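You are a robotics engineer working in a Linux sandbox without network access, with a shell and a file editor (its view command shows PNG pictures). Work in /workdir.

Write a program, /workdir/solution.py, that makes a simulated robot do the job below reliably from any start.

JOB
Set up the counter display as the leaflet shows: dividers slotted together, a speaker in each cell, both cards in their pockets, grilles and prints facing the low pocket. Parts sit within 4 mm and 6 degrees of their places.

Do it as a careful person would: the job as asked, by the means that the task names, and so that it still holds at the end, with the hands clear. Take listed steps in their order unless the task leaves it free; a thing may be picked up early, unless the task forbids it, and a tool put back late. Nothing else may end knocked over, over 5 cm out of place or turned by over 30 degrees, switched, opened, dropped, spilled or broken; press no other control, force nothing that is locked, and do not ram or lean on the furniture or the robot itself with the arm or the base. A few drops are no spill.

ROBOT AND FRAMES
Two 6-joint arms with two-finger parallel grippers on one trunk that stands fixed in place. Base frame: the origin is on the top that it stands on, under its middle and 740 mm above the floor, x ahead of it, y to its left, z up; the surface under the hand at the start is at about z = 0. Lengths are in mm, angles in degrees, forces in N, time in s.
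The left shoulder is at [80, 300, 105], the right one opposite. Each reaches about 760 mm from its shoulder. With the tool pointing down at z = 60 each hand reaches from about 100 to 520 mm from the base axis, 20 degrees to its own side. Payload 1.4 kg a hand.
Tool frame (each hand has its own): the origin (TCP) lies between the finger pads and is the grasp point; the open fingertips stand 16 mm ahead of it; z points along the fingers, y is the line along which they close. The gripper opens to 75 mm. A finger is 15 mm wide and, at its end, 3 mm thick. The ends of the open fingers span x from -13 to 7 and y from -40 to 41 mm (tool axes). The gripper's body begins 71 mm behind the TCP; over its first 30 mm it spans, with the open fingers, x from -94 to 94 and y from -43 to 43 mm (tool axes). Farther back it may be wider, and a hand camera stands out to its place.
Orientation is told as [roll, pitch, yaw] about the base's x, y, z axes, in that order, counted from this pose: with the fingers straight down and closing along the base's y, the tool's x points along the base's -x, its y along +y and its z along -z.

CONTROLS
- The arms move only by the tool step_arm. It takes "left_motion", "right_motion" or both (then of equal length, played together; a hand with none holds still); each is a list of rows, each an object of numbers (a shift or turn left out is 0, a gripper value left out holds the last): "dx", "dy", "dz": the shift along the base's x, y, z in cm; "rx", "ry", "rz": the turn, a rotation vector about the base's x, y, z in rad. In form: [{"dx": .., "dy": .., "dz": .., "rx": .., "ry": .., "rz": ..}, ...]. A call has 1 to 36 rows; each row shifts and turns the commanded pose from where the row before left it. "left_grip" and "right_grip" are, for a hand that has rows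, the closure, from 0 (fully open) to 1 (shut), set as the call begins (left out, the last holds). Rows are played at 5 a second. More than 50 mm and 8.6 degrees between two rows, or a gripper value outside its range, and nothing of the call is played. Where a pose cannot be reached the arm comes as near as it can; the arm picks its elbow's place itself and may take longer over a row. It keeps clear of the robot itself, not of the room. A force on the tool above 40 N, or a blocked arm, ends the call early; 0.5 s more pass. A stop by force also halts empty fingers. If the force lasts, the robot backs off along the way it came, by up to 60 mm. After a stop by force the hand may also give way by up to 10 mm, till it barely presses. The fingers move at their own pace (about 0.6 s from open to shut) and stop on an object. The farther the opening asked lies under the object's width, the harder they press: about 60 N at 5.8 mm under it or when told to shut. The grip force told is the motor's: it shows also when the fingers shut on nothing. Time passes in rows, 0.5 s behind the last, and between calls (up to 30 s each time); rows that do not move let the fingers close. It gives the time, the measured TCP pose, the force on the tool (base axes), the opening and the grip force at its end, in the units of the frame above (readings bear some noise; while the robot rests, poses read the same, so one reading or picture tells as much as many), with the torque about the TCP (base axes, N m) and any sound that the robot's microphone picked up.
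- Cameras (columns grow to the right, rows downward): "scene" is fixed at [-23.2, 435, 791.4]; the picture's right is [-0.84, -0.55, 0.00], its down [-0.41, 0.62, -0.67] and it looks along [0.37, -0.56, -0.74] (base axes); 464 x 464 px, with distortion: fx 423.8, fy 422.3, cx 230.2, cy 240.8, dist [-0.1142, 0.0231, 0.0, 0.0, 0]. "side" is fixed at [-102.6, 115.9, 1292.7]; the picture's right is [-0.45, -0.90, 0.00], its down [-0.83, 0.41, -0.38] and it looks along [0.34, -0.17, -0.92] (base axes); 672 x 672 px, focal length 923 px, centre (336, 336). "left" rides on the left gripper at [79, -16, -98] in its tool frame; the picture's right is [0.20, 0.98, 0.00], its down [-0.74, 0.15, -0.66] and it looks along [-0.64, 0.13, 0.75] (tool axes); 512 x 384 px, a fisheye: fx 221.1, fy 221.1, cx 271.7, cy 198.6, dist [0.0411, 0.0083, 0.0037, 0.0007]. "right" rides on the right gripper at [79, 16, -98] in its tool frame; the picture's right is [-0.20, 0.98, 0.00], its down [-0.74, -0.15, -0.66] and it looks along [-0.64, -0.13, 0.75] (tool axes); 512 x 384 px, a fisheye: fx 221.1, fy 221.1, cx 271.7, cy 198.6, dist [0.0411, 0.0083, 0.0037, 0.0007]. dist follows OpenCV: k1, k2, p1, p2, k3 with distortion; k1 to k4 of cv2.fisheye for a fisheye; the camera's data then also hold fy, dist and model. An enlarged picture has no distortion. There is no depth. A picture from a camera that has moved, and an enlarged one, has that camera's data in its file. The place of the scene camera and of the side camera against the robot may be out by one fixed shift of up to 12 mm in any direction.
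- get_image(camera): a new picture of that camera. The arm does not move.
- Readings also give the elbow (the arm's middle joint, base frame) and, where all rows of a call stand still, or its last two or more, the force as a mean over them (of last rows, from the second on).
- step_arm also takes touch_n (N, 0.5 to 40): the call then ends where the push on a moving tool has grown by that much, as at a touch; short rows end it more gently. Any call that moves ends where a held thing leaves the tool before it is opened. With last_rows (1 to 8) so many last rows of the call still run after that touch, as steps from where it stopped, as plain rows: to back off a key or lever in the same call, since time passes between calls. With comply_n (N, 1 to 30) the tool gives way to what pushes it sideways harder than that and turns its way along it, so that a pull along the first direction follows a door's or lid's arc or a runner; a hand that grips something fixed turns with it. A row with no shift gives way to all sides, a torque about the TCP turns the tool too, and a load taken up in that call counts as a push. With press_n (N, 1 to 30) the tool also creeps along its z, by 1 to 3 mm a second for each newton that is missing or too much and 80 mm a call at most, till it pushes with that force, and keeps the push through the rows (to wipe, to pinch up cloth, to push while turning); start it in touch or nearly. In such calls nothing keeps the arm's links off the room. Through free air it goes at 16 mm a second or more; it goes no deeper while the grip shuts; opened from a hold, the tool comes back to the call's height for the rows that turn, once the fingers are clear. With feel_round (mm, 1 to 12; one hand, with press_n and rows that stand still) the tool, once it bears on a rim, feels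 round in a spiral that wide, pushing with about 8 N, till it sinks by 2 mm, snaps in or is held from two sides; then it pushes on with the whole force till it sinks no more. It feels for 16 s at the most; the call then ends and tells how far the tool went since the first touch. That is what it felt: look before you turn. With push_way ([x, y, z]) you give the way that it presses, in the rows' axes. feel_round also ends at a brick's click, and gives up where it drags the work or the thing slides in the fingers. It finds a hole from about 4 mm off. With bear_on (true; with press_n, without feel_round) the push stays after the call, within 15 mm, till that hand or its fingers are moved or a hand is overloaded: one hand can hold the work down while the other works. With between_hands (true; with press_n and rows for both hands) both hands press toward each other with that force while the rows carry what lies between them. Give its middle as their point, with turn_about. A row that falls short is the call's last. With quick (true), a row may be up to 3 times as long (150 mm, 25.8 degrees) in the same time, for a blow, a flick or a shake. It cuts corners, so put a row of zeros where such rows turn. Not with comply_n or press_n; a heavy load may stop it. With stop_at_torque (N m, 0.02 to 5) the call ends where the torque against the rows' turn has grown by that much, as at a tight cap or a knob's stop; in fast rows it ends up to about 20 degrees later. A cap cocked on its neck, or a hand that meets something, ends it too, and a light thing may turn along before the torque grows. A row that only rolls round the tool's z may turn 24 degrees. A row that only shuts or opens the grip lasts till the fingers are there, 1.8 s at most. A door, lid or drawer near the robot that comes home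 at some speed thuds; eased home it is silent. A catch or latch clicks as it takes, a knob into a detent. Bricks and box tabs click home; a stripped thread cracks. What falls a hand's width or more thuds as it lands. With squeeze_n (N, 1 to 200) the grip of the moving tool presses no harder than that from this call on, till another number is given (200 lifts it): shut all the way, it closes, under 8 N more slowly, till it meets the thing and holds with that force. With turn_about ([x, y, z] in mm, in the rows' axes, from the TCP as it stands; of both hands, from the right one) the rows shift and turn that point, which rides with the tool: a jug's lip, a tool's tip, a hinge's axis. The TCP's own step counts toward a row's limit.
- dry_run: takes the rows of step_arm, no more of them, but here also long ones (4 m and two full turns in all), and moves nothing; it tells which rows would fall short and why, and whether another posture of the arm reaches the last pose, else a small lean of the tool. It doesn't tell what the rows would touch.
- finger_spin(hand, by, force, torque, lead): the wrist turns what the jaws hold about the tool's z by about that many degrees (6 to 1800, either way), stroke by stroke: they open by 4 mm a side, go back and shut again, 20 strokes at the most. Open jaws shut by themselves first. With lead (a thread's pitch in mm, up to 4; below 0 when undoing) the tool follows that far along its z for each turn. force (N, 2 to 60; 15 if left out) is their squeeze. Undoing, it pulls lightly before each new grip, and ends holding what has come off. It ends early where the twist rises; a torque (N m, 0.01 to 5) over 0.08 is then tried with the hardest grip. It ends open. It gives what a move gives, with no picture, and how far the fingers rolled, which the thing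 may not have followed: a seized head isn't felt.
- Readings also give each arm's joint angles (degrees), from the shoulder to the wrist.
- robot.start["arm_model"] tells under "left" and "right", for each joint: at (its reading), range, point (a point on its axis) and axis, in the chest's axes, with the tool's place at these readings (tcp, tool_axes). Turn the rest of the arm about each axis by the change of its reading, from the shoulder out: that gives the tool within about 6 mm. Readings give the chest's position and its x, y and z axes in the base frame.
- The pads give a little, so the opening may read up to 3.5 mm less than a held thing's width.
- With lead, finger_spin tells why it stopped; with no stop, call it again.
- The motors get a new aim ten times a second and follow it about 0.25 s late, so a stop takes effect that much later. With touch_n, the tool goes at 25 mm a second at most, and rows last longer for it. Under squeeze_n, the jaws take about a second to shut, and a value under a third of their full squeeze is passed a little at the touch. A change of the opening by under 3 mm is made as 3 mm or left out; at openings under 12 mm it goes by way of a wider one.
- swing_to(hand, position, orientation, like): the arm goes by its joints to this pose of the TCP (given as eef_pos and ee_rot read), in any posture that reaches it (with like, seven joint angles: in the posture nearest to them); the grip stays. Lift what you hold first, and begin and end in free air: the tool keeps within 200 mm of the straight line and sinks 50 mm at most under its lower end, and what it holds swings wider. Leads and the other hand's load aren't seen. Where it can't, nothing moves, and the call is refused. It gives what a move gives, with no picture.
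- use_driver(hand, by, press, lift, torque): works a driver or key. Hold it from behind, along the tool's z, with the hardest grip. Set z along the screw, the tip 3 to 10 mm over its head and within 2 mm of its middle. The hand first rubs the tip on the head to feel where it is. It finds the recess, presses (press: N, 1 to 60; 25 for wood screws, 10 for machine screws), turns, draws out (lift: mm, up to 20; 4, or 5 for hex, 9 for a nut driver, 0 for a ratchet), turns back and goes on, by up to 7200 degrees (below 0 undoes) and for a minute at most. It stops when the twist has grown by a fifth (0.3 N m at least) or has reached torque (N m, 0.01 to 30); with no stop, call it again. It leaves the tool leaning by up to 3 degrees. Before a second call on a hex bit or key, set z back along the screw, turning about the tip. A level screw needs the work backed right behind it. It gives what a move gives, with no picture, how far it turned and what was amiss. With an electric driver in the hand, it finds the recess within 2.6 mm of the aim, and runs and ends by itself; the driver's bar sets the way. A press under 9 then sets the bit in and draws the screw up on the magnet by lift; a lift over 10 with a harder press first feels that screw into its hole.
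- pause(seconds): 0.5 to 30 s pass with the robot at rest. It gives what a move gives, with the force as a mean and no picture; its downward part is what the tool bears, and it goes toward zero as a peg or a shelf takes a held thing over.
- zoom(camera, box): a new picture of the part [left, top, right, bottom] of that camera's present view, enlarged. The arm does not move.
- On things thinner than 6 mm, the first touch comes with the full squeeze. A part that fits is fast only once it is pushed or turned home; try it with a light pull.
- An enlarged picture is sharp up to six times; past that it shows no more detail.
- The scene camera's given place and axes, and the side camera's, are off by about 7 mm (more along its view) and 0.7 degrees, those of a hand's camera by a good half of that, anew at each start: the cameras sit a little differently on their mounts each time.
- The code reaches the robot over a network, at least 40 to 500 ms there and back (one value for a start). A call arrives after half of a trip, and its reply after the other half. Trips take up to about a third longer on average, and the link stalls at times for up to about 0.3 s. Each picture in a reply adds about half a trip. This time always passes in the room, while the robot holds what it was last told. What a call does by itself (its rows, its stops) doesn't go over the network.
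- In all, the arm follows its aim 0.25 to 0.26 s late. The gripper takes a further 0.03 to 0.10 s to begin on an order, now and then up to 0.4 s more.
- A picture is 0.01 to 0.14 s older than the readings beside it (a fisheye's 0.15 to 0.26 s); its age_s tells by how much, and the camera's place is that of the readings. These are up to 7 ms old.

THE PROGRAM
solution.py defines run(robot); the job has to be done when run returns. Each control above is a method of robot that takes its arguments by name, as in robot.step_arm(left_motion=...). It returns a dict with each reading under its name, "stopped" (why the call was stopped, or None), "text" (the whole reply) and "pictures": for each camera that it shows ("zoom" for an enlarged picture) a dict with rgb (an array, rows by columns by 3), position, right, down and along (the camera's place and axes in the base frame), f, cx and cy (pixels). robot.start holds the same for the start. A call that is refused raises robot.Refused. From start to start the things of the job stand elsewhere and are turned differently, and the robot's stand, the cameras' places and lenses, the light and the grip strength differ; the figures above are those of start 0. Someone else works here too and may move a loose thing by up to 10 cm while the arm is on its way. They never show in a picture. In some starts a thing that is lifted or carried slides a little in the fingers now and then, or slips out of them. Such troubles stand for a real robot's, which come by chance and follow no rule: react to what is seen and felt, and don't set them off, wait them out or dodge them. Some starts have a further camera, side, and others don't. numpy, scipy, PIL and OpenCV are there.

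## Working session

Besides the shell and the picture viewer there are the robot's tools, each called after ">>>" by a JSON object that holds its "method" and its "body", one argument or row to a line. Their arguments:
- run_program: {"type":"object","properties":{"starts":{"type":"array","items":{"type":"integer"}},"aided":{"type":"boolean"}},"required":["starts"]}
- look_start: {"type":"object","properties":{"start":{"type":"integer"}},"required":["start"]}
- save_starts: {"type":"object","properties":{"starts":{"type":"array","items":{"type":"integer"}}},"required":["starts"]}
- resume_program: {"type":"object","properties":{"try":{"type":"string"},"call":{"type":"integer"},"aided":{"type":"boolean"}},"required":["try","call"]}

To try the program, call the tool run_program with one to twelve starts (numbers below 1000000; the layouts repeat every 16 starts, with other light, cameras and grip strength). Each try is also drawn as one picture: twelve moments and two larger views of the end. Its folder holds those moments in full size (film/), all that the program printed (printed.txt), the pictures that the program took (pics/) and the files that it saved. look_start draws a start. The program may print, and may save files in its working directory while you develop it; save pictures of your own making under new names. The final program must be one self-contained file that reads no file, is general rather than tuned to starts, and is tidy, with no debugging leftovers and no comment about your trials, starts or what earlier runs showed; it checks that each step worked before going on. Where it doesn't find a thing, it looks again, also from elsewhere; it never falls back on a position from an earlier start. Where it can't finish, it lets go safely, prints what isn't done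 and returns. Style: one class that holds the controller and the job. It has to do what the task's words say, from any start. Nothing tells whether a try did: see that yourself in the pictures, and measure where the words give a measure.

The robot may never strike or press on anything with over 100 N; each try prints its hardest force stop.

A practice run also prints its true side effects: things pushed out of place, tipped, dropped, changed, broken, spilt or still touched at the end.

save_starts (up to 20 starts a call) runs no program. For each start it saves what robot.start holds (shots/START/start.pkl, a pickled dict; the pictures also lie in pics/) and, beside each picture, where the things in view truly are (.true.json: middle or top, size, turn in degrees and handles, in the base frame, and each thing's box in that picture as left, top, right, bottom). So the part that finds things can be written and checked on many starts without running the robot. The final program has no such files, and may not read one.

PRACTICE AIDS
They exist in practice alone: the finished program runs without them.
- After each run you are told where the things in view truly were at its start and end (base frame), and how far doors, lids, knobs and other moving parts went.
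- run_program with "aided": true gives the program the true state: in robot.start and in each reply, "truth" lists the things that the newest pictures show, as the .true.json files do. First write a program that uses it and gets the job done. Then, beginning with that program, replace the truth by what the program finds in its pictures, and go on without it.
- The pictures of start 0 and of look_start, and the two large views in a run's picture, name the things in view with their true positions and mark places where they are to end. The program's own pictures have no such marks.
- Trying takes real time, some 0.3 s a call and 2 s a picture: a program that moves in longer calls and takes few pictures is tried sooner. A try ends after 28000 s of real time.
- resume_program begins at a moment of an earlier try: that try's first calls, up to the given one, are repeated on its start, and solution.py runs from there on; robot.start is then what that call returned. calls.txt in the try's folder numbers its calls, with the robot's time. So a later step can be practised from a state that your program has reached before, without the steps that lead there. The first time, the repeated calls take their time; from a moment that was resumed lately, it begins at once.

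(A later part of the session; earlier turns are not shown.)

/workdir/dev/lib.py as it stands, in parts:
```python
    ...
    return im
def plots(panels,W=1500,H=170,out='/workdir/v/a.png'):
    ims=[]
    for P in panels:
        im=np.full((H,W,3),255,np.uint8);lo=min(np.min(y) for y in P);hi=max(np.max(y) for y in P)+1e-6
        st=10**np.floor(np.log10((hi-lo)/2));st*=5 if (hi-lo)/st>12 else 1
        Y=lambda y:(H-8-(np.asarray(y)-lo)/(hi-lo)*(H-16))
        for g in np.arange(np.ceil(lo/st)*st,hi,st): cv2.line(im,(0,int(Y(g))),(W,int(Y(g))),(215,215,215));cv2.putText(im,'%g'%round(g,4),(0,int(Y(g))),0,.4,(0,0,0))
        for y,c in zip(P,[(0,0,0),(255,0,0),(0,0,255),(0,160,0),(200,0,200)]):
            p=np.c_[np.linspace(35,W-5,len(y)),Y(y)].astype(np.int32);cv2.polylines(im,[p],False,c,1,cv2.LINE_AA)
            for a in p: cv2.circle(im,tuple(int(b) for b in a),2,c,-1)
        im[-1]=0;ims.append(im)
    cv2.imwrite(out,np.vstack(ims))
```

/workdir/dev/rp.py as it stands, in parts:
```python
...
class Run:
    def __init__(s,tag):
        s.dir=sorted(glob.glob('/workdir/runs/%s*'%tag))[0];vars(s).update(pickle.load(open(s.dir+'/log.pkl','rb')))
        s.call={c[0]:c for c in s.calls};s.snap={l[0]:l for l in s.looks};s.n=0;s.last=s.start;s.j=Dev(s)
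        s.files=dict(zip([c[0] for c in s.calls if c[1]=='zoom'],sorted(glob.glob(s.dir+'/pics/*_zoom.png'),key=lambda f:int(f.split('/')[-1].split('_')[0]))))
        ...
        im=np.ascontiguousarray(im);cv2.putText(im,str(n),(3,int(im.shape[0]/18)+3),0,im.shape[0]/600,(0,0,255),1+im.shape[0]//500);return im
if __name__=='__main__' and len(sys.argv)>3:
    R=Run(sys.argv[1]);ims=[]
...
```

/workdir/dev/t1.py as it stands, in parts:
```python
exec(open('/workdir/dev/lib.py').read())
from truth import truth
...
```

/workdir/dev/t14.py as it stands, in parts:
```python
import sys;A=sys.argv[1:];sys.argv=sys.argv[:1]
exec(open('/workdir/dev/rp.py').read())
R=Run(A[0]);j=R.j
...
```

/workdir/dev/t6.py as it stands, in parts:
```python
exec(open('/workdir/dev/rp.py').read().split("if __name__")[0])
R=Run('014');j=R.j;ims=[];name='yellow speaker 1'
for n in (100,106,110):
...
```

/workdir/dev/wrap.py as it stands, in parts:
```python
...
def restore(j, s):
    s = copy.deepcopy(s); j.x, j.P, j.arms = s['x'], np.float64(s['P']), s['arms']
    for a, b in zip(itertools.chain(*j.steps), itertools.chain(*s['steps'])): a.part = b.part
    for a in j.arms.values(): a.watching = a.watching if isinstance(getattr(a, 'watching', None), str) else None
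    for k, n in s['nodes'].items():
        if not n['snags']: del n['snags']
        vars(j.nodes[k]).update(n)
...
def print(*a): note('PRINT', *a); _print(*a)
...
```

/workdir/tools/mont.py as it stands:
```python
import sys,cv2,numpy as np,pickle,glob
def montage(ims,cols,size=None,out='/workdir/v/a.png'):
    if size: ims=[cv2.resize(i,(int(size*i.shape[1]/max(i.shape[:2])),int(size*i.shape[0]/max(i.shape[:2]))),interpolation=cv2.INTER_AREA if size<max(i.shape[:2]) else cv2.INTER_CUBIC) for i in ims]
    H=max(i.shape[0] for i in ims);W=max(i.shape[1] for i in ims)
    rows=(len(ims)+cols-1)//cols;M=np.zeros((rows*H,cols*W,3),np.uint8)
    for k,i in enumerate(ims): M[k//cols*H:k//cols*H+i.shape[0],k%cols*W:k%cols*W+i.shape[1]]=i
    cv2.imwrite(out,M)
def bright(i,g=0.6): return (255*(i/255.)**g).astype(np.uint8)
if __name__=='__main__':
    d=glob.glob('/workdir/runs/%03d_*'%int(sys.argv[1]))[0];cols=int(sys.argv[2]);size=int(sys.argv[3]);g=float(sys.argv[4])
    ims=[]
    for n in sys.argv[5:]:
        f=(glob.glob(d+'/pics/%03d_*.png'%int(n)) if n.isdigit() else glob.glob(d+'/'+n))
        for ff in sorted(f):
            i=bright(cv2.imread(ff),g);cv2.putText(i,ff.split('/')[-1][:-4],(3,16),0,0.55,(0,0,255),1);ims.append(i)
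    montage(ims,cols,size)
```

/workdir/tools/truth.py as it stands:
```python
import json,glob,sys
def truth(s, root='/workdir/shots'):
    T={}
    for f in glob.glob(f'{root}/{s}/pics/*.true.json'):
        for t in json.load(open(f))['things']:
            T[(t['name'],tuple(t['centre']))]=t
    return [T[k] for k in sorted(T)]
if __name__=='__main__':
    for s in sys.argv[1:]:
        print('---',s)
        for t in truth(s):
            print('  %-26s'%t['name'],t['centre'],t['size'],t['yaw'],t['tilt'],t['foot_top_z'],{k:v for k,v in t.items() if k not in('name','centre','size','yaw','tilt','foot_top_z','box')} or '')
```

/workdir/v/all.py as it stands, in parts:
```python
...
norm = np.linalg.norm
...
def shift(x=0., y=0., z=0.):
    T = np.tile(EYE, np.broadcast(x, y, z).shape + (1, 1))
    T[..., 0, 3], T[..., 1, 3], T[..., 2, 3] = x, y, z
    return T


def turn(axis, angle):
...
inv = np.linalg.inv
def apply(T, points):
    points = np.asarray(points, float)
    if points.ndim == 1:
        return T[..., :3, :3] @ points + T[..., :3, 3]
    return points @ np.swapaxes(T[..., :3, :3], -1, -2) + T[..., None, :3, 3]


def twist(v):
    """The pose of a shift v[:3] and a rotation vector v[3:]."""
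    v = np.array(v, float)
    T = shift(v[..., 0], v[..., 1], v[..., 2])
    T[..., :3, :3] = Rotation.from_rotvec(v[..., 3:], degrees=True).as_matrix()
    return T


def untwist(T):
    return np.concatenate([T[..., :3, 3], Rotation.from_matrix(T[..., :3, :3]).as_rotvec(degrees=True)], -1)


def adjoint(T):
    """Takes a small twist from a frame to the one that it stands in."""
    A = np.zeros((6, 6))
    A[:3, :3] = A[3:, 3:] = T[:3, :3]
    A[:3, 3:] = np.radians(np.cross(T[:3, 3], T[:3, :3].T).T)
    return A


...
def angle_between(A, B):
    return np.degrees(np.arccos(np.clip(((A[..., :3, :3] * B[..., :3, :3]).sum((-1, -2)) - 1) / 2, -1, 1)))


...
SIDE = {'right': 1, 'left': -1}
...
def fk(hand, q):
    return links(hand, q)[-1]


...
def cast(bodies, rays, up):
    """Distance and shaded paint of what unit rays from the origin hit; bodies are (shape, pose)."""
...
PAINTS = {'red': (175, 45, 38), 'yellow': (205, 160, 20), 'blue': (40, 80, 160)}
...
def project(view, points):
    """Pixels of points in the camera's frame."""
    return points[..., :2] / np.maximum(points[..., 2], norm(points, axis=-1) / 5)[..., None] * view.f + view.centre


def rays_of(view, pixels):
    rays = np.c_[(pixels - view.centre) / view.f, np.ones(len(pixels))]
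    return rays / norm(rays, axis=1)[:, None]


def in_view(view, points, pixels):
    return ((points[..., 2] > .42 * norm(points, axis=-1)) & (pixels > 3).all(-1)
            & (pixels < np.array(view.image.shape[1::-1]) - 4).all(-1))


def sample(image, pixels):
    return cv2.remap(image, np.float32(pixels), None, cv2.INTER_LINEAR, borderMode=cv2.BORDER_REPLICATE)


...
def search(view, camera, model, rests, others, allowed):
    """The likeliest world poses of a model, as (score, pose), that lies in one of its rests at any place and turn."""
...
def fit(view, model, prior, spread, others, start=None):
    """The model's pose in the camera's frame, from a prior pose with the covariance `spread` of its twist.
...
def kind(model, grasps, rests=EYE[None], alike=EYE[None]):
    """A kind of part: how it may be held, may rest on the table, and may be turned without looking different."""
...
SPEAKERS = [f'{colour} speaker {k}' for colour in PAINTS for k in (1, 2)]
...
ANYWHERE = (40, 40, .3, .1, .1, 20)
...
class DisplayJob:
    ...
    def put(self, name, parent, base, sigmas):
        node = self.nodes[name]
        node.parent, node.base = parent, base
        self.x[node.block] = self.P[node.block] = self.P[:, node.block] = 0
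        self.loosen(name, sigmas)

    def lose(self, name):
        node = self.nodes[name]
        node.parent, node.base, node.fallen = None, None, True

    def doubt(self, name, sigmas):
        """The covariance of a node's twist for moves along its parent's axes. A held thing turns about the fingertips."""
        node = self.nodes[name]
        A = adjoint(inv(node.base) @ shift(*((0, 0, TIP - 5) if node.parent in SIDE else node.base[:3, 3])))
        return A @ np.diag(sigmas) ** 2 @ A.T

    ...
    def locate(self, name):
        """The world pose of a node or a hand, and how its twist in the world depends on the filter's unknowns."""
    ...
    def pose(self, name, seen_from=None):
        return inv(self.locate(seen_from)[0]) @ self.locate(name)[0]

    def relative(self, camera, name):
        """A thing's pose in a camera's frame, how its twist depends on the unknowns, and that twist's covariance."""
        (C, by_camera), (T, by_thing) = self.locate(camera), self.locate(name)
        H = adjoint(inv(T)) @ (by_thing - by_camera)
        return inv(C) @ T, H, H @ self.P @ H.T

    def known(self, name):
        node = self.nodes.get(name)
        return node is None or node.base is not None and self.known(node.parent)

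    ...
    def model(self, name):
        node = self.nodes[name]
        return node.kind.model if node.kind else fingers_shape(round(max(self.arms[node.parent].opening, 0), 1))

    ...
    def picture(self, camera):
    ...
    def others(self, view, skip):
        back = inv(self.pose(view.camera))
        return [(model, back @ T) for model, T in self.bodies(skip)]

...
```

```bash
cd /workdir && cat > dev/ds1.py <<'E'
import sys;A=sys.argv[1:];sys.argv=sys.argv[:1]
exec(open('/workdir/dev/rp.py').read())
from truth import truth
def true_speakers(s):
    s%=16;tt={(t['name'],tuple(np.round(t['centre'],-1)[:2])):t for k in (s+16,s) for t in truth(k) if t['name'].startswith('small') and t['name'].endswith('speaker')}
    out={};n={}
    for t in tt.values():
        k=t['name'][6:];n[k]=n.get(k,0)+1
        if n[k]<3: out['%s %d'%(k,n[k])]=shift(*t['centre'][:2])@turn('z',t['yaw'])
    return out
def crop(v,model,T,others,N=64):
    p=project(v,apply(T,model.points));c=(p.min(0)+p.max(0))/2;r=np.ptp(p,axis=0).max()*.65
    g=c+np.stack(np.meshgrid(*[np.linspace(-r,r,N)]*2),-1);rays=rays_of(v,g.reshape(-1,2))
    near,col=cast([(model,T)],rays,v.up);no,co=cast(others,rays,v.up)
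    lab=np.where(np.isfinite(near),6,0)
    for k,pt in enumerate(model.spots):
        lab[(np.abs(col/norm(col,axis=1)[:,None]-np.array(pt)/norm(pt)).sum(1)<1e-4)]=k+1
    ok=in_view(v,rays,g.reshape(-1,2))
    return dict(img=np.uint8(sample(v.image,g)),lab=np.int8(lab).reshape(N,N),front=((no<near)&np.isfinite(near)).reshape(N,N),ocol=np.float16(co).reshape(N,N,3),onear=np.float16(np.minimum(no,9999)).reshape(N,N),ok=ok.reshape(N,N),col=np.float16(col).reshape(N,N,3),px=2*r/N,dist=norm(T[:3,3]))
if __name__=='__main__':
  out=[];rng=np.random.default_rng(0);C=shift(z=29.5)
  for d in sorted(d for a in ('020','022','024','027') for d in glob.glob('/workdir/runs/%s*'%a))[int(A[0])::2]:
    R=Run(d.split('/')[-1]);j=R.j;first=min(R.stages);TS=true_speakers(int(d.split('start')[-1]))
    if len(TS)<6: print(d,'incomplete truth',len(TS))
    for n in [n for n in sorted(R.snap) if n<=first]:
        R.n=n;cam=R.snap[n][1];restore(j,R.stages[first])
        for h in SIDE: a,b=j.arms[h],R.snap[n][3]['arms'][h];a.read,a.slack,a.opening=b.read,b.slack,b.opening;j.x[a.play]=0
        for nm in SPEAKERS: j.lose(nm)
        for nm,T in TS.items(): j.put(nm,None,T,(5,5,2,.5,.5,2))
        v=j.picture(cam);camera=j.pose(v.camera);back=inv(camera)
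        def add(cls,nm,f,oth,**k): out.append(dict(run=d[-11:],n=n,cam=cam,cls=cls,name=nm,share=f.share,paint=f.paint,count=f.count,T=f.pose,**k,**crop(v,j.model(nm),f.pose,oth)))
        def hfit(nm,T,oth):
            H,B=adjoint(inv(T))@j.locate(v.camera)[1],adjoint(inv(T)@shift(*T[:3,3]));sp,f=H@j.P@H.T+B@np.diag(ANYWHERE)**2@B.T,None
            for _ in range(3):
                f=fit(v,j.model(nm),back@T,sp,oth,f and f.pose)
                if not f or not .35<f.share<.87: break
            return f
        for nm,T in TS.items():
            oth=j.others(v,[nm]);pr,_,sp=j.relative(v.camera,nm);f=fit(v,j.model(nm),pr,sp,oth)
            if not f or f.count<50: continue
            add('pos',nm,f,oth);W=camera@f.pose;rests=j.nodes[nm].kind.rests
            for k in rng.choice(np.arange(1,20),3,replace=False):
                U=turn('z',np.degrees(np.arctan2(T[1,0],T[0,0]))+90*(k%4))@rests[k//4];U[:2,3]+=apply(W,(0,0,29.5))[:2]-apply(U,(0,0,29.5))[:2]
                f=hfit(nm,U,oth)
                if f and f.share>.6: add('turned',nm,f,oth,k=k)
        for col in PAINTS:
            nm=col+' speaker 1';oth=j.others(v,[]);pts=np.array([T[:3,3] for T in TS.values()])
            al=lambda P:(cdist(P[:,:2,3],pts[:,:2]).min(1)>75)&(P[:,0,3]>0)&(P[:,0,3]<750)&(np.abs(P[:,1,3])<560)
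            for score,T in search(v,camera,j.model(nm),j.nodes[nm].kind.rests[:1],oth,al)[:3]:
                f=score>.2 and hfit(nm,T,oth)
                if f and f.share>.55: add('false',nm,f,oth,score=score,at=T[:3,3])
    print(d,len(out),flush=True);pickle.dump(out,open('/tmp/ds%s.pkl'%A[0],'wb'))
E
export OMP_NUM_THREADS=1; (python3 dev/ds1.py 0 > /tmp/a.txt 2>&1 & python3 dev/ds1.py 1 > /tmp/b.txt 2>&1; wait); tail -n 4 /tmp/a.txt /tmp/b.txt; grep incomplete /tmp/a.txt /tmp/b.txt
```

```text
==> /tmp/a.txt <==
/workdir/runs/027_start34 603
/workdir/runs/027_start40 659
/workdir/runs/027_start44 702
/workdir/runs/027_start51 754

==> /tmp/b.txt <==
/workdir/runs/027_start32 584
/workdir/runs/027_start39 640
/workdir/runs/027_start41 703
/workdir/runs/027_start45 755
```

```bash
cd /workdir && cat > dev/ds2.py <<'E'
exec(open('/workdir/dev/lib.py').read())
D=[d for k in (0,1) for d in pickle.load(open('/tmp/ds%d.pkl'%k,'rb'))]
def tile(d,txt=''):
    im=cv2.resize(d['img'][:,:,::-1],(96,96));lab=cv2.resize(np.uint8(np.where(d['front']|~d['ok'],9,d['lab'])),(96,96),interpolation=0)
    e=(lab!=np.roll(lab,1,0))|(lab!=np.roll(lab,1,1));im[e&(np.indices(e.shape).sum(0)%2==0)]=(255,0,255)
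    cv2.putText(im,txt,(1,9),0,.33,(0,0,0),2);cv2.putText(im,txt,(1,9),0,.33,(255,255,255));return im
def sheet(rows,W=14):
    ims=[t for r in rows for t in (r+[np.zeros((96,96,3),np.uint8)]*W)[:W]];cv2.imwrite('/workdir/v/a.png',np.vstack([np.hstack(ims[i:i+W]) for i in range(0,len(ims),W)]))
if __name__=='__main__':
  for c in ('pos','turned','false'):
    E=[d for d in D if d['cls']==c];a=np.array([(d['share'],d['paint'],d['count']) for d in E]);print(c,len(E),'share',np.percentile(a[:,0],(2,10,50,90,98)),'paint',np.percentile(a[:,1],(2,10,50,90,98)),'accepted',((a[:,0]>.78)&(a[:,1]>.4)&(a[:,2]>80)).sum())
  t=lambda d:tile(d,'%.2f %.2f %d'%(d['share'],d['paint'],d['count']))
  P=sorted([d for d in D if d['cls']=='pos' and d['count']>80],key=lambda d:d['paint']);S=sorted(P,key=lambda d:d['share'])
  F=sorted([d for d in D if d['cls']=='false' and d['count']>80 and d['paint']>.35],key=lambda d:-d['share']);U=sorted([d for d in D if d['cls']=='turned' and d['count']>80 and d['paint']>.4],key=lambda d:-d['share'])
  sheet([list(map(t,x)) for x in (P[:14],P[14:28],S[:14],F[:14],F[14:28],U[:14],U[14:28])])
E
rm -f v/a.png; python3 dev/ds2.py
```

```text
pos 579 share [0.22 0.36 0.93 0.99 1.  ] paint [0.1  0.15 0.69 0.87 0.95] accepted 419
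turned 647 share [0.61 0.62 0.73 0.91 0.99] paint [0.1  0.11 0.5  0.96 1.  ] accepted 115
false 283 share [0.56 0.58 0.67 0.92 0.97] paint [0.11 0.22 0.54 0.8  0.92] accepted 29
```

View /workdir/v/a.png

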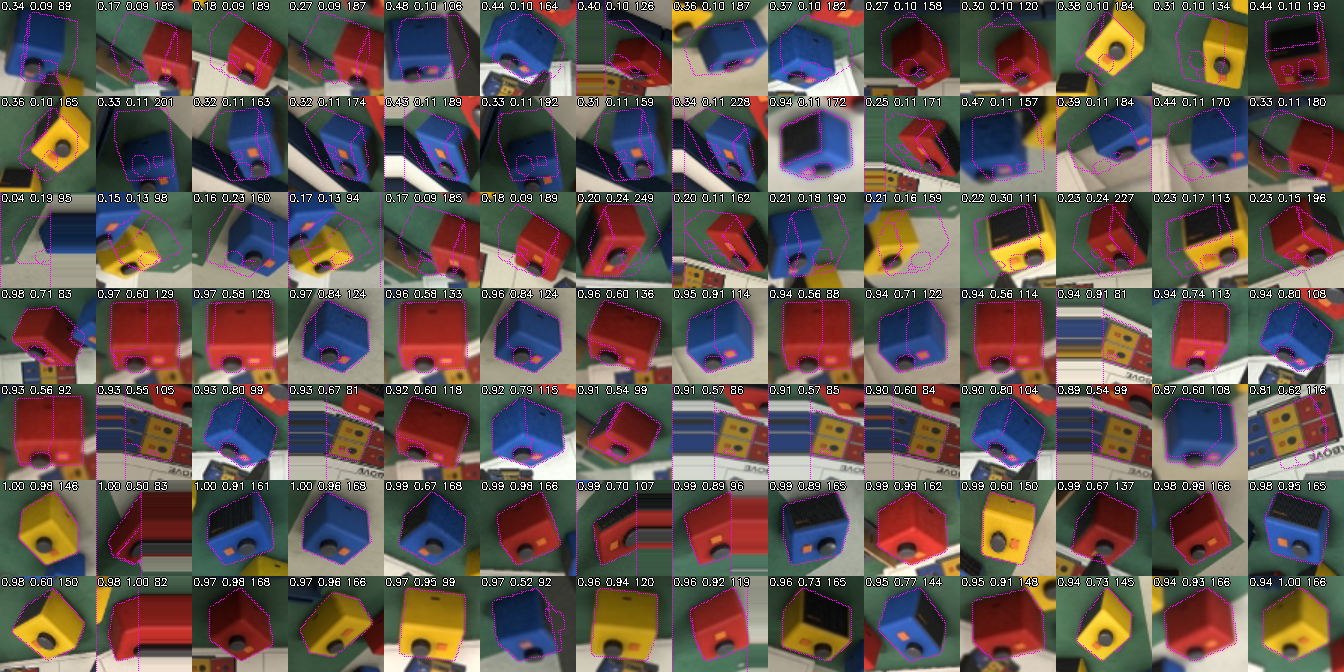

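```bash
cd /workdir && python3 - <<'E'
import pickle,collections,numpy as np
D=[d for k in (0,1) for d in pickle.load(open('/tmp/ds%d.pkl'%k,'rb'))]
print(collections.Counter((d['run'][-11:],d['name']) for d in D if d['cls']=='pos' and d['share']<.55).most_common(30))
print(collections.Counter((d['run'][-11:],d['name'],tuple(np.round(d['at'][:2],-1).astype(int).tolist())) for d in D if d['cls']=='false' and d['share']>.85).most_common(30))
E
python3 tools/truth.py 5 21 | grep "speaker\|---" | cut -c1-90
```

```text
[(('/024_start8', 'red speaker 2'), 5), (('027_start40', 'red speaker 2'), 5), (('/022_start8', 'red speaker 2'), 5), (('022_start10', 'blue speaker 2'), 4), (('022_start10', 'red speaker 2'), 4), (('022_start10', 'yellow speaker 2'), 4), (('022_start14', 'red speaker 2'), 4), (('/020_start3', 'blue speaker 2'), 3), (('/020_start3', 'yellow speaker 1'), 3), (('/020_start3', 'red speaker 2'), 3), (('022_start10', 'red speaker 1'), 3), (('/024_start8', 'blue speaker 1'), 3), (('/024_start8', 'yellow speaker 2'), 3), (('027_start40', 'yellow speaker 2'), 3), (('027_start40', 'blue speaker 2'), 3), (('027_start51', 'blue speaker 2'), 3), (('027_start51', 'red speaker 2'), 3), (('/022_start8', 'blue speaker 1'), 3), (('/020_start3', 'yellow speaker 2'), 2), (('022_start13', 'blue speaker 2'), 2), (('/024_start8', 'blue speaker 2'), 2), (('/024_start8', 'yellow speaker 1'), 2), (('027_start40', 'blue speaker 1'), 2), (('027_start40', 'yellow speaker 1'), 2), (('027_start51', 'yellow speaker 1'), 2), (('027_start51', 'yellow speaker 2'), 2), (('/020_start5', 'red speaker 2'), 2), (('022_start14', 'blue speaker 1'), 2), (('/022_start8', 'blue speaker 2'), 2), (('/022_start8', 'yellow speaker 1'), 2)]
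[(('022_start10', 'blue speaker 1', (500, -80)), 2), (('027_start41', 'yellow speaker 1', (510, 150)), 2), (('/020_start3', 'blue speaker 1', (440, 460)), 1), (('/020_start6', 'red speaker 1', (520, -190)), 1), (('022_start10', 'red speaker 1', (440, -170)), 1), (('022_start10', 'yellow speaker 1', (580, 40)), 1), (('022_start10', 'blue speaker 1', (510, -80)), 1), (('022_start10', 'yellow speaker 1', (600, 30)), 1), (('022_start10', 'yellow speaker 1', (580, 30)), 1), (('022_start10', 'blue speaker 1', (500, -70)), 1), (('022_start15', 'yellow speaker 1', (590, -260)), 1), (('022_start15', 'yellow speaker 1', (550, -260)), 1), (('022_start17', 'yellow speaker 1', (580, -260)), 1), (('022_start17', 'yellow speaker 1', (590, -260)), 1), (('/022_start9', 'red speaker 1', (590, -10)), 1), (('/022_start9', 'yellow speaker 1', (510, 150)), 1), (('024_start25', 'yellow speaker 1', (520, 160)), 1), (('024_start25', 'yellow speaker 1', (550, 140)), 1), (('/024_start8', 'yellow speaker 1', (620, -200)), 1), (('/024_start8', 'red speaker 1', (510, -170)), 1), (('/024_start8', 'red speaker 1', (520, -170)), 1), (('/024_start8', 'red speaker 1', (520, -160)), 1), (('/024_start8', 'red speaker 1', (510, -150)), 1), (('/024_start8', 'blue speaker 1', (560, 210)), 1), (('027_start40', 'yellow speaker 1', (630, -200)), 1), (('027_start40', 'yellow speaker 1', (620, -200)), 1), (('027_start40', 'blue speaker 1', (540, 210)), 1), (('027_start40', 'red speaker 1', (500, -160)), 1), (('027_start40', 'red speaker 1', (510, -160)), 1), (('027_start40', 'blue speaker 1', (510, 200)), 1)]
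--- 5
  small blue speaker         [406.0, 193.0, 34.0] [66.0, 54.0, 67.0] 39.0 0 [0.0, 67.0] 
  small blue speaker         [451.0, -20.0, 34.0] [66.0, 54.0, 67.0] -38.0 0 [0.0, 67.0] 
  small red speaker          [351.0, -42.0, 34.0] [66.0, 54.0, 67.0] 63.0 0 [0.0, 67.0] 
  small red speaker          [459.0, -170.0, 34.0] [66.0, 54.0, 67.0] 138.0 0 [0.0, 67.0] 
  small yellow speaker       [257.0, 212.0, 34.0] [66.0, 54.0, 67.0] -79.0 0 [0.0, 67.0] 
  small yellow speaker       [367.0, 89.0, 34.0] [66.0, 54.0, 67.0] -68.0 0 [0.0, 67.0] 
--- 21
  small blue speaker         [406.0, 193.0, 34.0] [66.0, 54.0, 67.0] 39.0 0 [0.0, 67.0] 
  small blue speaker         [451.0, -20.0, 34.0] [66.0, 54.0, 67.0] -38.0 0 [0.0, 67.0] 
  small red speaker          [351.0, -42.0, 34.0] [66.0, 54.0, 67.0] 63.0 0 [0.0, 67.0] 
  small red speaker          [459.0, -170.0, 34.0] [66.0, 54.0, 67.0] 138.0 0 [0.0, 67.0] 
  small yellow speaker       [257.0, 212.0, 34.0] [66.0, 54.0, 67.0] -79.0 0 [0.0, 67.0] 
  small yellow speaker       [367.0, 89.0, 34.0] [66.0, 54.0, 67.0] -68.0 0 [0.0, 67.0] 
```

```bash
cd /workdir && cat > dev/t15.py <<'E'
import sys;B=sys.argv[1:];sys.argv=sys.argv[:1]
exec(open('/workdir/dev/ds1.py').read().split("if __name__")[0])
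for d in sorted(d for a in B for d in glob.glob('/workdir/runs/%s*'%a)):
    R=Run(d.split('/')[-1]);j=R.j;first=min(R.stages);TS=true_speakers(int(d.split('start')[-1]));restore(j,R.stages[first]);o=[]
    for nm in SPEAKERS:
        if not j.known(nm): o.append('--');continue
        P=j.pose(nm);e=min(((P[:2,3]-T[:2,3],angle_between(P,T)) for k,T in TS.items() if k[:3]==nm[:3]),key=lambda e:norm(e[0]));o.append('%d,%d/%d'%(*e[0],e[1]))
    print(d[-11:],first,*o,j.x[j.arms['right'].zero].round(1))
E
OMP_NUM_THREADS=1 python3 dev/t15.py 020 022 024 027
```

```text
/020_start3 16 4,25/3 -2,13/3 -6,24/4 -9,16/3 -4,5/4 -17,28/3 [ 3.1  1.5 -1.8 -4.2  0.1 -6.1]
/020_start5 13 17,14/2 12,11/2 0,8/1 6,12/1 10,15/2 1,13/3 [ 2.9  0.3 -0.8 -4.3  1.  -2.2]
/020_start6 13 -6,1/0 -2,4/0 -8,3/1 -5,5/0 -4,5/0 -10,-3/1 [ 1.4 -0.9  0.7 -0.2  0.8 -2.8]
/020_start7 13 -1,-11/2 14,-7/2 11,-8/2 7,-10/2 2,-11/2 15,-12/4 [-2.7 -0.4  0.3  1.3 -2.3  1.9]
022_start10 13 -3,-21/2 6,-18/2 10,-8/2 8,-27/1 1,-22/2 11,-15/2 [-3.  -0.8  1.1  2.4  1.  -1.5]
022_start11 15 18,8/1 18,5/0 19,5/1 16,6/0 18,7/0 17,8/1 [ 0.4  0.8 -1.5 -3.2 -1.5 -3.5]
022_start13 13 7,-8/1 11,-2/1 11,-7/1 14,-5/1 9,-8/0 16,-8/0 [-0.5 -0.  -0.1 -0.8  1.8 -1.6]
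022_start14 13 21,12/1 5,12/2 15,0/2 10,12/1 17,14/1 3,22/4 [ 2.   1.4 -1.6 -3.1  1.7 -0. ]
022_start15 14 1,2/0 2,0/0 4,0/0 1,1/0 2,0/0 3,0/0 [ 0.6 -1.   0.8 -0.7  2.   3. ]
022_start16 14 2,2/0 1,2/0 0,4/0 1,5/0 -1,3/0 0,3/0 [-0.1 -0.5  0.4 -0.2 -1.6 -0.4]
022_start17 13 -4,-5/0 -2,-1/0 -2,-2/0 -1,-5/0 -2,-3/0 0,-3/1 [-1.2 -0.3  0.3  2.  -0.8 -0.7]
/022_start8 13 21,25/2 8,15/2 12,24/1 6,21/3 13,16/2 7,29/2 [ 3.1 -0.5 -0.1 -5.9  0.   3. ]
/022_start9 13 11,-5/3 1,-13/1 9,-14/1 14,-7/1 5,-13/2 13,-12/2 [-1.8  1.5 -0.2  3.7  2.  -1.9]
024_start21 13 16,10/2 12,6/2 2,5/1 7,8/1 12,11/2 3,9/2 [ 2.3  0.2 -0.7 -4.1  1.  -2.2]
024_start25 13 2,-12/1 11,-4/2 10,-13/1 14,-6/1 6,-12/2 14,-11/2 [-1.8  1.9 -0.4  3.7  1.9 -2.1]
024_start27 15 17,4/0 17,4/0 17,3/0 16,5/0 18,4/0 18,6/1 [-0.3 -0.  -0.7 -3.2 -2.1 -3.2]
024_start28 13 2,9/1 -3,1/1 -4,9/1 -9,7/1 -6,4/1 -6,7/1 [ 0.8 -0.1  0.1 -0.5 -1.4  2.9]
024_start30 13 2,7/1 13,8/1 6,7/0 9,1/1 9,9/1 2,12/1 [ 2.  -0.  -0.8 -2.3  2.   0.4]
/024_start8 14 22,25/3 8,13/2 12,24/2 6,21/3 13,15/2 5,28/3 [ 2.7  0.1 -0.8 -5.4 -0.4  2.4]
027_start32 14 1,1/0 0,2/0 0,4/0 0,3/0 -1,2/0 0,3/0 [-0.2 -0.7  0.5  0.  -1.7 -0.7]
027_start34 13 -8,-9/0 -1,-2/1 0,-6/1 -1,-9/2 -5,-9/1 3,-6/2 [-0.9 -0.6  0.8  2.5  0.3 -0.9]
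027_start39 13 0,-7/1 12,-4/3 10,-5/1 125,-256/156 2,-8/1 13,-8/3 [-2.2 -0.1  0.   1.3 -2.2  2. ]
027_start40 14 21,26/3 5,13/3 9,25/2 3,21/3 11,15/3 0,30/3 [ 3.1 -0.3 -0.6 -5.4 -0.3  2.2]
027_start41 15 1,-13/1 9,-7/2 9,-14/1 13,-9/1 5,-12/2 12,-12/2 [-2.5  2.4 -0.9  3.7  1.3 -2.5]
027_start44 14 1,9/0 -3,1/1 -9,7/1 -4,9/0 -6,4/1 -6,7/1 [ 0.9 -0.3  0.1 -0.5 -1.2  3.1]
027_start45 13 6,-10/1 11,-3/1 11,-9/1 14,-7/1 9,-9/0 16,-11/1 [-0.7 -0.2 -0.  -0.8  1.8 -1.6]
027_start51 16 5,25/3 -2,13/3 -6,24/4 -9,16/3 -5,6/6 -17,28/3 [ 2.7  1.6 -2.2 -3.8 -0.2 -6.1]
```

```bash
cd /workdir && cat > dev/t16.py <<'E'
import sys;B=sys.argv[1:];sys.argv=sys.argv[:1]
exec(open('/workdir/dev/ds1.py').read().split("if __name__")[0])
for d in sorted((d for a in B for d in glob.glob('/workdir/runs/%s*'%a)),key=lambda d:int(d.split('start')[-1])%16):
    R=Run(d.split('/')[-1]);j=R.j;s=int(d.split('start')[-1])%16;c={3:(365,-140),9:(365,-140),11:(365,-140),12:(265,-390)}.get(s,(365,-340));o=[]
    for S in (R.stages[min(R.stages)],R.end):
        restore(j,S);T=j.pose('rack');o.append('%4d,%4d,%5.1f'%(*(T[:2,3]-c),np.degrees(np.arctan2(-T[1,0],-T[0,0]))))
    print('%2d'%s,*o,j.x[j.arms['right'].zero].round(1),j.x[j.arms['left'].zero].round(1),np.round(R.start['chest position'] if 'chest position' in R.start else 0))
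E
OMP_NUM_THREADS=1 python3 dev/t16.py 020 022 027
```

```text
 0    1,   1,  0.3    2,   3,  0.5 [ 0.   0.   0.1 -0.4 -1.6 -0.4] [ 0.   0.3 -0.4  2.   2.8  2.1] [ -0.   0. 105.]
 0    0,   1,  0.2    1,   2,  0.4 [ 0.   0.   0.  -0.1 -1.5 -0.3] [ 0.1 -0.  -0.   1.4  2.8  2.1] [ -0.   0. 105.]
 1   -7,  -5, -0.7   -7,  -5, -0.7 [-1.2  0.1  0.3  1.8 -0.7 -0.6] [-0.   0.   0.3  0.7 -1.8  0.3] [ -0.   0. 105.]
 2  -11,  -9, -1.6  -11,  -8, -1.3 [-1.3  0.3  0.3  2.6 -0.  -1.3] [ 1.4  0.9 -0.7 -0.1  0.8  0.3] [ -0.   0. 105.]
 3   22,  19,  4.1   12,  11,  2.8 [ 2.9  0.9 -1.4 -3.5  0.  -5.5] [-2.5  0.3  0.2  2.6  0.1  0.3] [  0.  -0. 105.]
 3   22,  19,  4.1   12,  13,  3.2 [ 3.2  0.9 -1.6 -3.4  0.1 -5.5] [-2.7  0.3  0.4  2.3  0.2  0.4] [ -0.  -0. 105.]
 5   24,  10,  2.6   22,   8,  2.3 [ 2.5 -0.1 -0.3 -4.2  1.  -2.3] [-2.3  0.3  0.4  1.2 -0.1  1.2] [ -0.   0. 105.]
 6    1,   2,  1.0    1,   4,  1.5 [ 1.8 -0.3  0.4 -0.3  0.9 -2.8] [-2.   0.3  0.4  4.7 -1.3 -1.8] [ -0.  -0. 105.]
 7   -5,  -8, -2.1   -5,  -9, -2.0 [-3.   0.   0.5  1.  -2.5  1.7] [ 1.2 -0.6 -0.  -2.9 -0.2  1.4] [  0.   0. 105.]
 7   -4,  -5, -1.7   -6,  -9, -2.1 [-3.  -0.4  0.6  1.2 -2.3  1.6] [ 1.   0.  -0.8 -2.4 -0.4  0.9] [  0.  -0. 105.]
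 8   26,  21,  2.5   26,  19,  2.7 [ 2.8 -0.4 -0.2 -5.7 -0.2  2.7] [-2.7  0.1  0.7  1.7  2.6 -1.3] [ -0.  -0. 105.]
 8   29,  21,  3.0   27,  21,  3.0 [ 3.1 -0.1 -0.6 -5.3 -0.1  2.5] [-2.7  0.1  0.5  2.   2.7 -0.8] [  0.  -0. 105.]
 9   -2, -11, -2.1   -7, -15, -2.6 [-2.3  1.1  0.3  3.9  1.7 -2.1] [ 2.5  0.2 -0.9 -1.9 -0.2  0.5] [  0.   0. 105.]
 9   -1, -11, -1.5   -8, -15, -2.4 [-2.3  1.   0.5  3.8  1.7 -2.1] [ 2.7  0.1 -0.7 -1.9 -0.   1. ] [ -0.  -0. 105.]
10  -15, -18, -2.9  -14, -16, -2.5 [-2.3 -0.1  0.6  2.5  1.4 -1.3] [ 2.9  0.1 -0.6 -2.1  1.7  2.1] [  0.  -0. 105.]
11   22,   5,  0.9   18,   3,  0.3 [-0.3  0.6 -1.  -3.3 -2.  -3.3] [ 0.4  0.3 -0.7 -2.9  1.8 -4.3] [  0.  -0. 105.]
12    4,   6,  1.6    3,   7,  1.8 [ 1.3  0.3  0.1 -0.6 -1.   3.2] [-1.8 -0.1  1.8  4.1  1.7  1.8] [  0.   0. 105.]
13    3,  -8, -1.1    2,  -8, -1.3 [-0.5  0.1 -0.2 -0.8  2.  -1.3] [ 1.9  1.2 -1.8 -2.7  2.2 -0.3] [ -0.   0. 105.]
13    3,  -9, -1.2    3,  -9, -1.2 [-0.5  0.1 -0.1 -0.9  2.1 -1.4] [ 1.9  0.5 -1.3 -2.6  2.3  0.1] [ -0.  -0. 105.]
14   25,   8,  2.5   15,   2,  1.1 [ 1.4  0.2 -0.8 -2.3  2.   0.1] [-1.2  0.3 -0.  -0.  -0.6  2.7] [ -0.   0. 105.]
15    1,   0, -0.1    2,   1,  0.2 [ 0.9 -0.5  0.6 -1.   2.1  3.3] [-0.5  0.4 -0.6  1.1 -0.3 -2.4] [  0.  -0. 105.]
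```

```bash
cd /workdir && cat > dev/t17.py <<'E'
import sys;B=sys.argv[1:];sys.argv=sys.argv[:1]
exec(open('/workdir/dev/ds1.py').read().split("if __name__")[0])
from scipy.optimize import least_squares
for tag in B:
    R=Run(tag);j=R.j;M=[];moved=set();first=min(R.stages);cache='/tmp/m_%s.pkl'%tag
    try: M=pickle.load(open(cache,'rb'))
    except Exception:
      for n in sorted(R.snap):
        cam,names=R.at(n);moved|={t for t in SPEAKERS if j.nodes[t].parent}
        if cam not in SIDE: continue
        v=None
        for nm in ['rack']+[t for t in SPEAKERS if t not in moved]:
            if not j.known(nm): continue
            v=v or j.picture(cam);pr,_,sp=j.relative(v.camera,nm);f=fit(v,j.model(nm),pr,sp+j.doubt(nm,(4,4,3,.5,.5,1)),j.others(v,[nm]))
            if f and f.share>.85 and f.count>100: M.append((cam,j.arms[cam].read+j.arms[cam].slack,nm,f.pose@twist(f.offset),f.spread,j.pose(nm)))
      pickle.dump(M,open(cache,'wb'))
    restore(j,R.end);objs=sorted({m[2] for m in M});P0={m[2]:m[5] for m in M};M=[m for m in M if norm(m[5][:3,3]-P0[m[2]][:3,3])<18];H=list(SIDE)
    def res(x,base,raw=False):
        r=[];E=[]
        for cam,q,nm,T,sp,_ in M:
            h=H.index(cam);o=x[30+3*objs.index(nm):][:3]
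            C=shift(*x[24+3*h:27+3*h])@fk(cam,q+x[6*h:6*h+6])@j.nodes[cam+' camera'].base@twist(x[12+6*h:18+6*h])
            W=shift(o[0],o[1],-P0[nm][2,3])@P0[nm]@turn('z',o[2]);e=untwist(inv(T)@inv(C)@W);E.append(e)
            r.append(np.linalg.solve(np.linalg.cholesky(sp+np.diag([1.5,1.5,1.5,.4,.4,.4])**2),e))
        if raw: return np.array(E)
        return np.r_[np.ravel(r),x[:12]/2.5,x[12:24]/np.tile([2.5,2.5,4,.4,.4,.4],2),x[24:30]/np.tile(base,2),x[30:]/50]
    for base in ((.01,.01,.01),(20,10,6)):
        x0=np.r_[j.x[j.arms['right'].zero],j.x[j.arms['left'].zero],np.zeros(18+3*len(objs))]
        s=least_squares(res,x0,args=(base,),max_nfev=6);E=res(s.x,base,True)
        print(tag,len(M),sum(m[0]=='left' for m in M),'cost %.0f'%(2*s.cost),'rms',np.sqrt((E**2).mean(0)).round(1),s.x[:12].round(1),s.x[24:30].round(0),flush=True)
E
export OMP_NUM_THREADS=1; (python3 dev/t17.py 027_start45 027_start40 027_start41 > /tmp/a.txt 2>&1 & python3 dev/t17.py 022_start11 027_start51 027_start44 > /tmp/b.txt 2>&1; wait); cat /tmp/a.txt /tmp/b.txt
```

```text
027_start45 139 48 cost 395 rms [1.5 1.7 1.6 0.7 0.5 0.4] [-0.5  0.1  0.2 -1.3  1.9 -1.5  1.6  0.3 -1.2 -2.5  2.2 -0.2] [ 0.  0.  0. -0. -0.  0.]
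027_start45 139 48 cost 389 rms [1.5 1.7 1.6 0.7 0.5 0.4] [-0.1  0.1  0.3 -1.4  1.9 -1.6  1.1  0.3 -0.4 -3.2  2.2 -0.3] [ 3.  0.  1. -2. -1.  3.]
027_start40 160 71 cost 542 rms [1.6 1.5 1.7 1.3 0.5 0.6] [ 2.9 -0.4  0.9 -6.7 -0.2  1.8 -2.9  1.3 -0.9  2.6  2.2 -1.1] [-0. -0. -0.  0.  0. -0.]
027_start40 160 71 cost 484 rms [1.4 1.5 1.7 1.2 0.5 0.6] [ 1.4 -0.2  0.  -6.1 -0.2  2.1 -0.8  1.6 -1.5  2.8  2.3 -0.9] [-10.  -1.  -1.  10.   4.   0.]
027_start41 173 73 cost 964 rms [1.9 1.7 2.4 0.7 0.7 0.5] [-2.7  1.2  0.3  4.   1.5 -1.9  2.5  0.2 -0.4 -2.4 -0.1  0.6] [ 0. -0. -0. -0.  0.  0.]
027_start41 173 73 cost 934 rms [1.8 1.7 2.4 0.7 0.7 0.5] [-1.4  1.3 -0.1  4.2  1.4 -1.8  1.4  0.4 -0.7 -2.3 -0.1  0.7] [ 8. -2. -1. -5.  1.  1.]
022_start11 179 86 cost 596 rms [2.2 1.6 1.6 0.6 0.5 0.8] [-0.3  0.5 -0.5 -3.8 -2.  -3.4  0.2  0.6 -0.7 -3.1  1.7 -4.3] [ 0. -0. -0. -0.  0.  0.]
022_start11 179 86 cost 584 rms [2.2 1.6 1.5 0.6 0.5 0.8] [-0.   0.5 -0.5 -3.8 -2.  -3.4  0.   0.7 -0.3 -3.4  1.7 -4.2] [ 2. -0. -0. -1.  0.  4.]
027_start51 157 110 cost 534 rms [1.7 1.2 1.8 0.5 0.7 0.3] [ 3.1  0.4 -0.2 -4.5 -0.  -5.2 -2.9  0.6 -0.1  2.7  0.1  0.2] [-0. -0.  0.  0.  0. -0.]
027_start51 157 110 cost 523 rms [1.6 1.2 1.8 0.5 0.7 0.3] [ 1.6  0.6 -0.1 -4.9 -0.1 -5.1 -1.2  0.6 -0.3  2.9  0.1  0.2] [-10.  -0.   2.   7.   2.  -1.]
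027_start44 133 38 cost 789 rms [1.6 1.7 2.4 0.6 0.6 0.4] [ 1.3 -0.   1.2 -1.6 -1.   3.2 -1.4  1.3  1.4  3.   1.6  1.6] [-0. -0. -0.  0.  0.  0.]
027_start44 133 38 cost 607 rms [1.1 1.1 2.2 0.6 0.6 0.4] [ 1.5  0.1  0.2 -0.8 -1.1  3.5 -1.1  2.   0.1  3.5  1.6  1.6] [ 0. -5. -3.  1.  5.  1.]
```

```bash
cd /workdir && python3 - <<'E'
s=open('dev/ds1.py').read()
s=s.replace("""    if len(TS)<6: print(d,'incomplete truth',len(TS))
""","""    restore(j,R.stages[first]);pairs=[(T[:2,3],j.pose(nm)[:2,3]) for nm in SPEAKERS for k,T in TS.items() if k[:3]==nm[:3] and norm(T[:2,3]-j.pose(nm)[:2,3])<50]
    a,b=(np.array([p[k][0]+1j*p[k][1] for p in pairs]) for k in (0,1));th=np.angle(((b-b.mean())*(a-a.mean()).conj()).sum());t=b.mean()-a.mean()*np.exp(1j*th)
    TS={k:shift(t.real,t.imag)@turn('z',np.degrees(th))@T for k,T in TS.items()}
""")
open('dev/ds1.py','w').write(s)
E
export OMP_NUM_THREADS=1; (python3 dev/ds1.py 0 > /tmp/a.txt 2>&1 & python3 dev/ds1.py 1 > /tmp/b.txt 2>&1; wait); tail -n 1 /tmp/a.txt /tmp/b.txt; rm -f v/a.png; python3 dev/ds2.py
```

```text
==> /tmp/a.txt <==
/workdir/runs/027_start51 706

==> /tmp/b.txt <==
/workdir/runs/027_start45 754
pos 576 share [0.81 0.87 0.96 1.   1.  ] paint [0.33 0.54 0.72 0.89 0.95] accepted 528
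turned 627 share [0.6  0.62 0.73 0.92 0.99] paint [0.1  0.11 0.47 0.95 1.  ] accepted 115
false 257 share [0.56 0.57 0.63 0.79 0.98] paint [0.12 0.3  0.52 0.75 0.91] accepted 11
```

View /workdir/v/a.png

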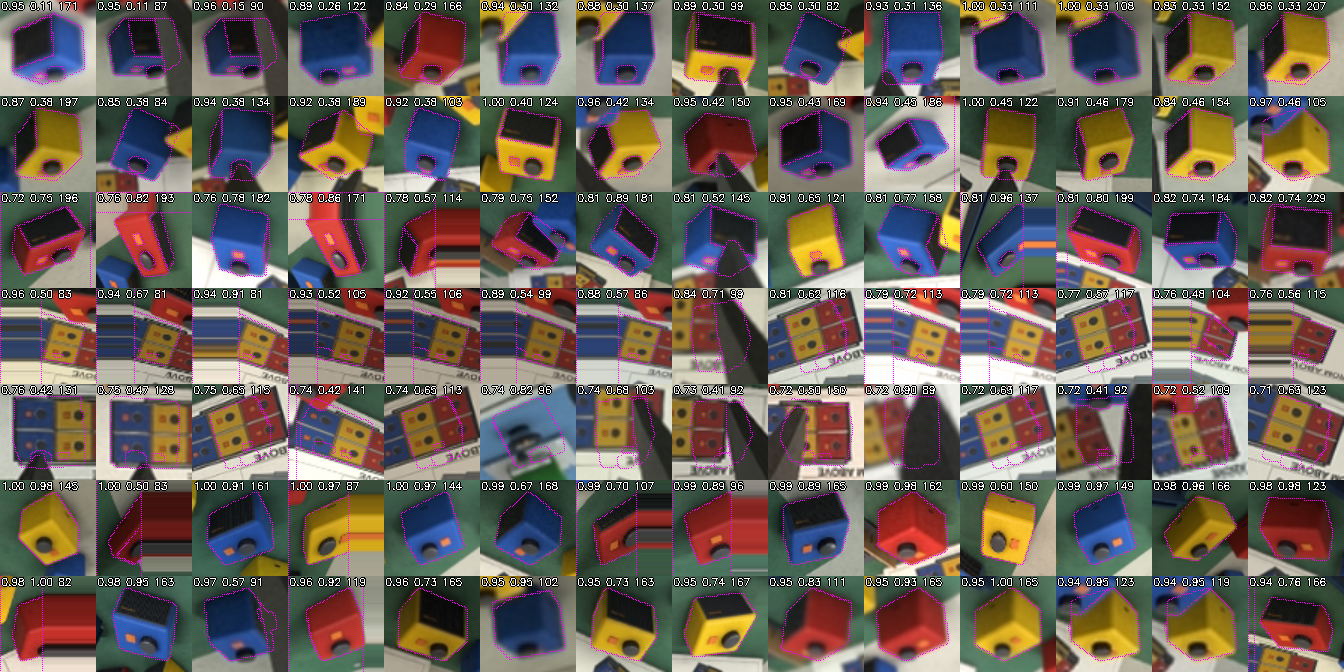

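```bash
cd /workdir && cat > dev/ds3.py <<'E'
exec(open('/workdir/dev/ds2.py').read().split("if __name__")[0])
def tint(c):
    a=np.log(np.asarray(c,float)+12);return a-a.mean(-1,keepdims=True)
def shows(c,paint,lo=.45,cos=.85):
    a,b=tint(c),tint(paint);al=a@b/(b@b);return (al>lo)&(a@b>cos*norm(a,axis=-1)*norm(b))
def meas(d,lo=.45,cos=.85,er=1.2,mm=1.2):
    paint=PAINTS[d['name'].split()[0]];lab=d['lab'];img=d['img']
    seen=shows(img,paint,lo,cos);want=lab==1
    oc=np.float32(d['ocol']);other=shows(np.nan_to_num(oc),paint,.3,.7)|(np.isnan(oc[...,0])&(d['onear']<9000))
    skip=d['front']|~d['ok']|(lab==3)|((lab==0)&other)
    scale=np.sqrt((lab>0).sum()/4500)*mm+er/d['px'];k=int(2*np.ceil(scale)+1);K=cv2.getStructuringElement(cv2.MORPH_ELLIPSE,(k,k))
    e=lambda m:cv2.erode(np.uint8(m&~skip),K)>0
    A,B,C=e(want),e((lab>0)&~want),e(lab==0)&(cv2.dilate(np.uint8(lab>0),np.ones((13,13)))>0)
    area=max(((lab>0)&~d['front']&d['ok']).sum(),1)
    d['vis']=area/(lab>0).sum();d['map']=np.dstack([A&~seen,B&seen,C&seen])
    return np.array([(A&~seen).sum(),(B&seen).sum(),(C&seen).sum()])/area
if __name__=='__main__':
  E=[d for d in D if d['count']>80 and d['share']>.72]
  for kw in (dict(),dict(lo=.35),dict(lo=.55),dict(cos=.75),dict(cos=.92),dict(er=.5,mm=.5),dict(er=2)):
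    for d in E: d['m']=meas(d,**kw);d['e']=d['m'].sum()
    G={c:np.array([d['e'] for d in E if d['cls']==c and d['vis']>.6]) for c in ('pos','turned','false')}
    print(kw,'pos',np.percentile(G['pos'],(50,90,97,99))*100,'turned',np.percentile(G['turned'],(3,10,25,50))*100,'false',np.sort(G['false'])[:5]*100)
  for d in E: d['m']=meas(d);d['e']=d['m'].sum()
  def t(d):
    i=d['img'].copy();dd=dict(d,img=np.where(d['map'].any(2,keepdims=True),np.uint8(d['map']*255)+np.uint8([0,0,0]),i));dd['img'][d['map'][...,0]]=255
    return tile(dd,'%.0f %.0f %.0f v%.1f'%(*d['m']*100,d['vis']))
  P=sorted([d for d in E if d['cls']=='pos'],key=lambda d:-d['e']);F=sorted([d for d in E if d['cls']=='false'],key=lambda d:d['e']);U=sorted([d for d in E if d['cls']=='turned' and d['vis']>.6],key=lambda d:d['e'])
  sheet([list(map(t,x)) for x in (P[:14],P[14:28],F[:14],U[:14],U[14:28])])
E
rm -f v/a.png; python3 dev/ds3.py
```

```text
{} pos [0.   0.61 3.21 4.53] turned [ 1.39  4.36  6.32 13.98] false [11.5  13.6  27.43 33.79 35.82]
{'lo': 0.35} pos [0.   0.69 3.33 4.38] turned [ 1.54  3.85  5.8  12.91] false [ 8.68  9.28 16.39 28.33 28.97]
{'lo': 0.55} pos [0.   1.84 4.11 5.58] turned [ 1.95  4.68  7.22 15.57] false [13.86 19.41 39.96 40.39 43.2 ]
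{'cos': 0.75} pos [0.   0.78 3.54 5.23] turned [ 1.52  4.41  6.32 13.98] false [11.5  13.6  27.43 33.79 35.82]
{'cos': 0.92} pos [0.   0.55 3.   4.58] turned [ 1.39  4.45  6.69 14.38] false [11.5  13.6  27.43 33.79 35.82]
{'er': 0.5, 'mm': 0.5} pos [0.61 2.8  4.58 7.81] turned [ 3.5   5.8   9.2  18.79] false [23.53 26.92 42.89 44.08 45.44]
{'er': 2} pos [0.   0.39 2.48 3.76] turned [ 0.68  2.88  5.52 11.62] false [11.18 11.5  20.51 28.74 31.09]
```

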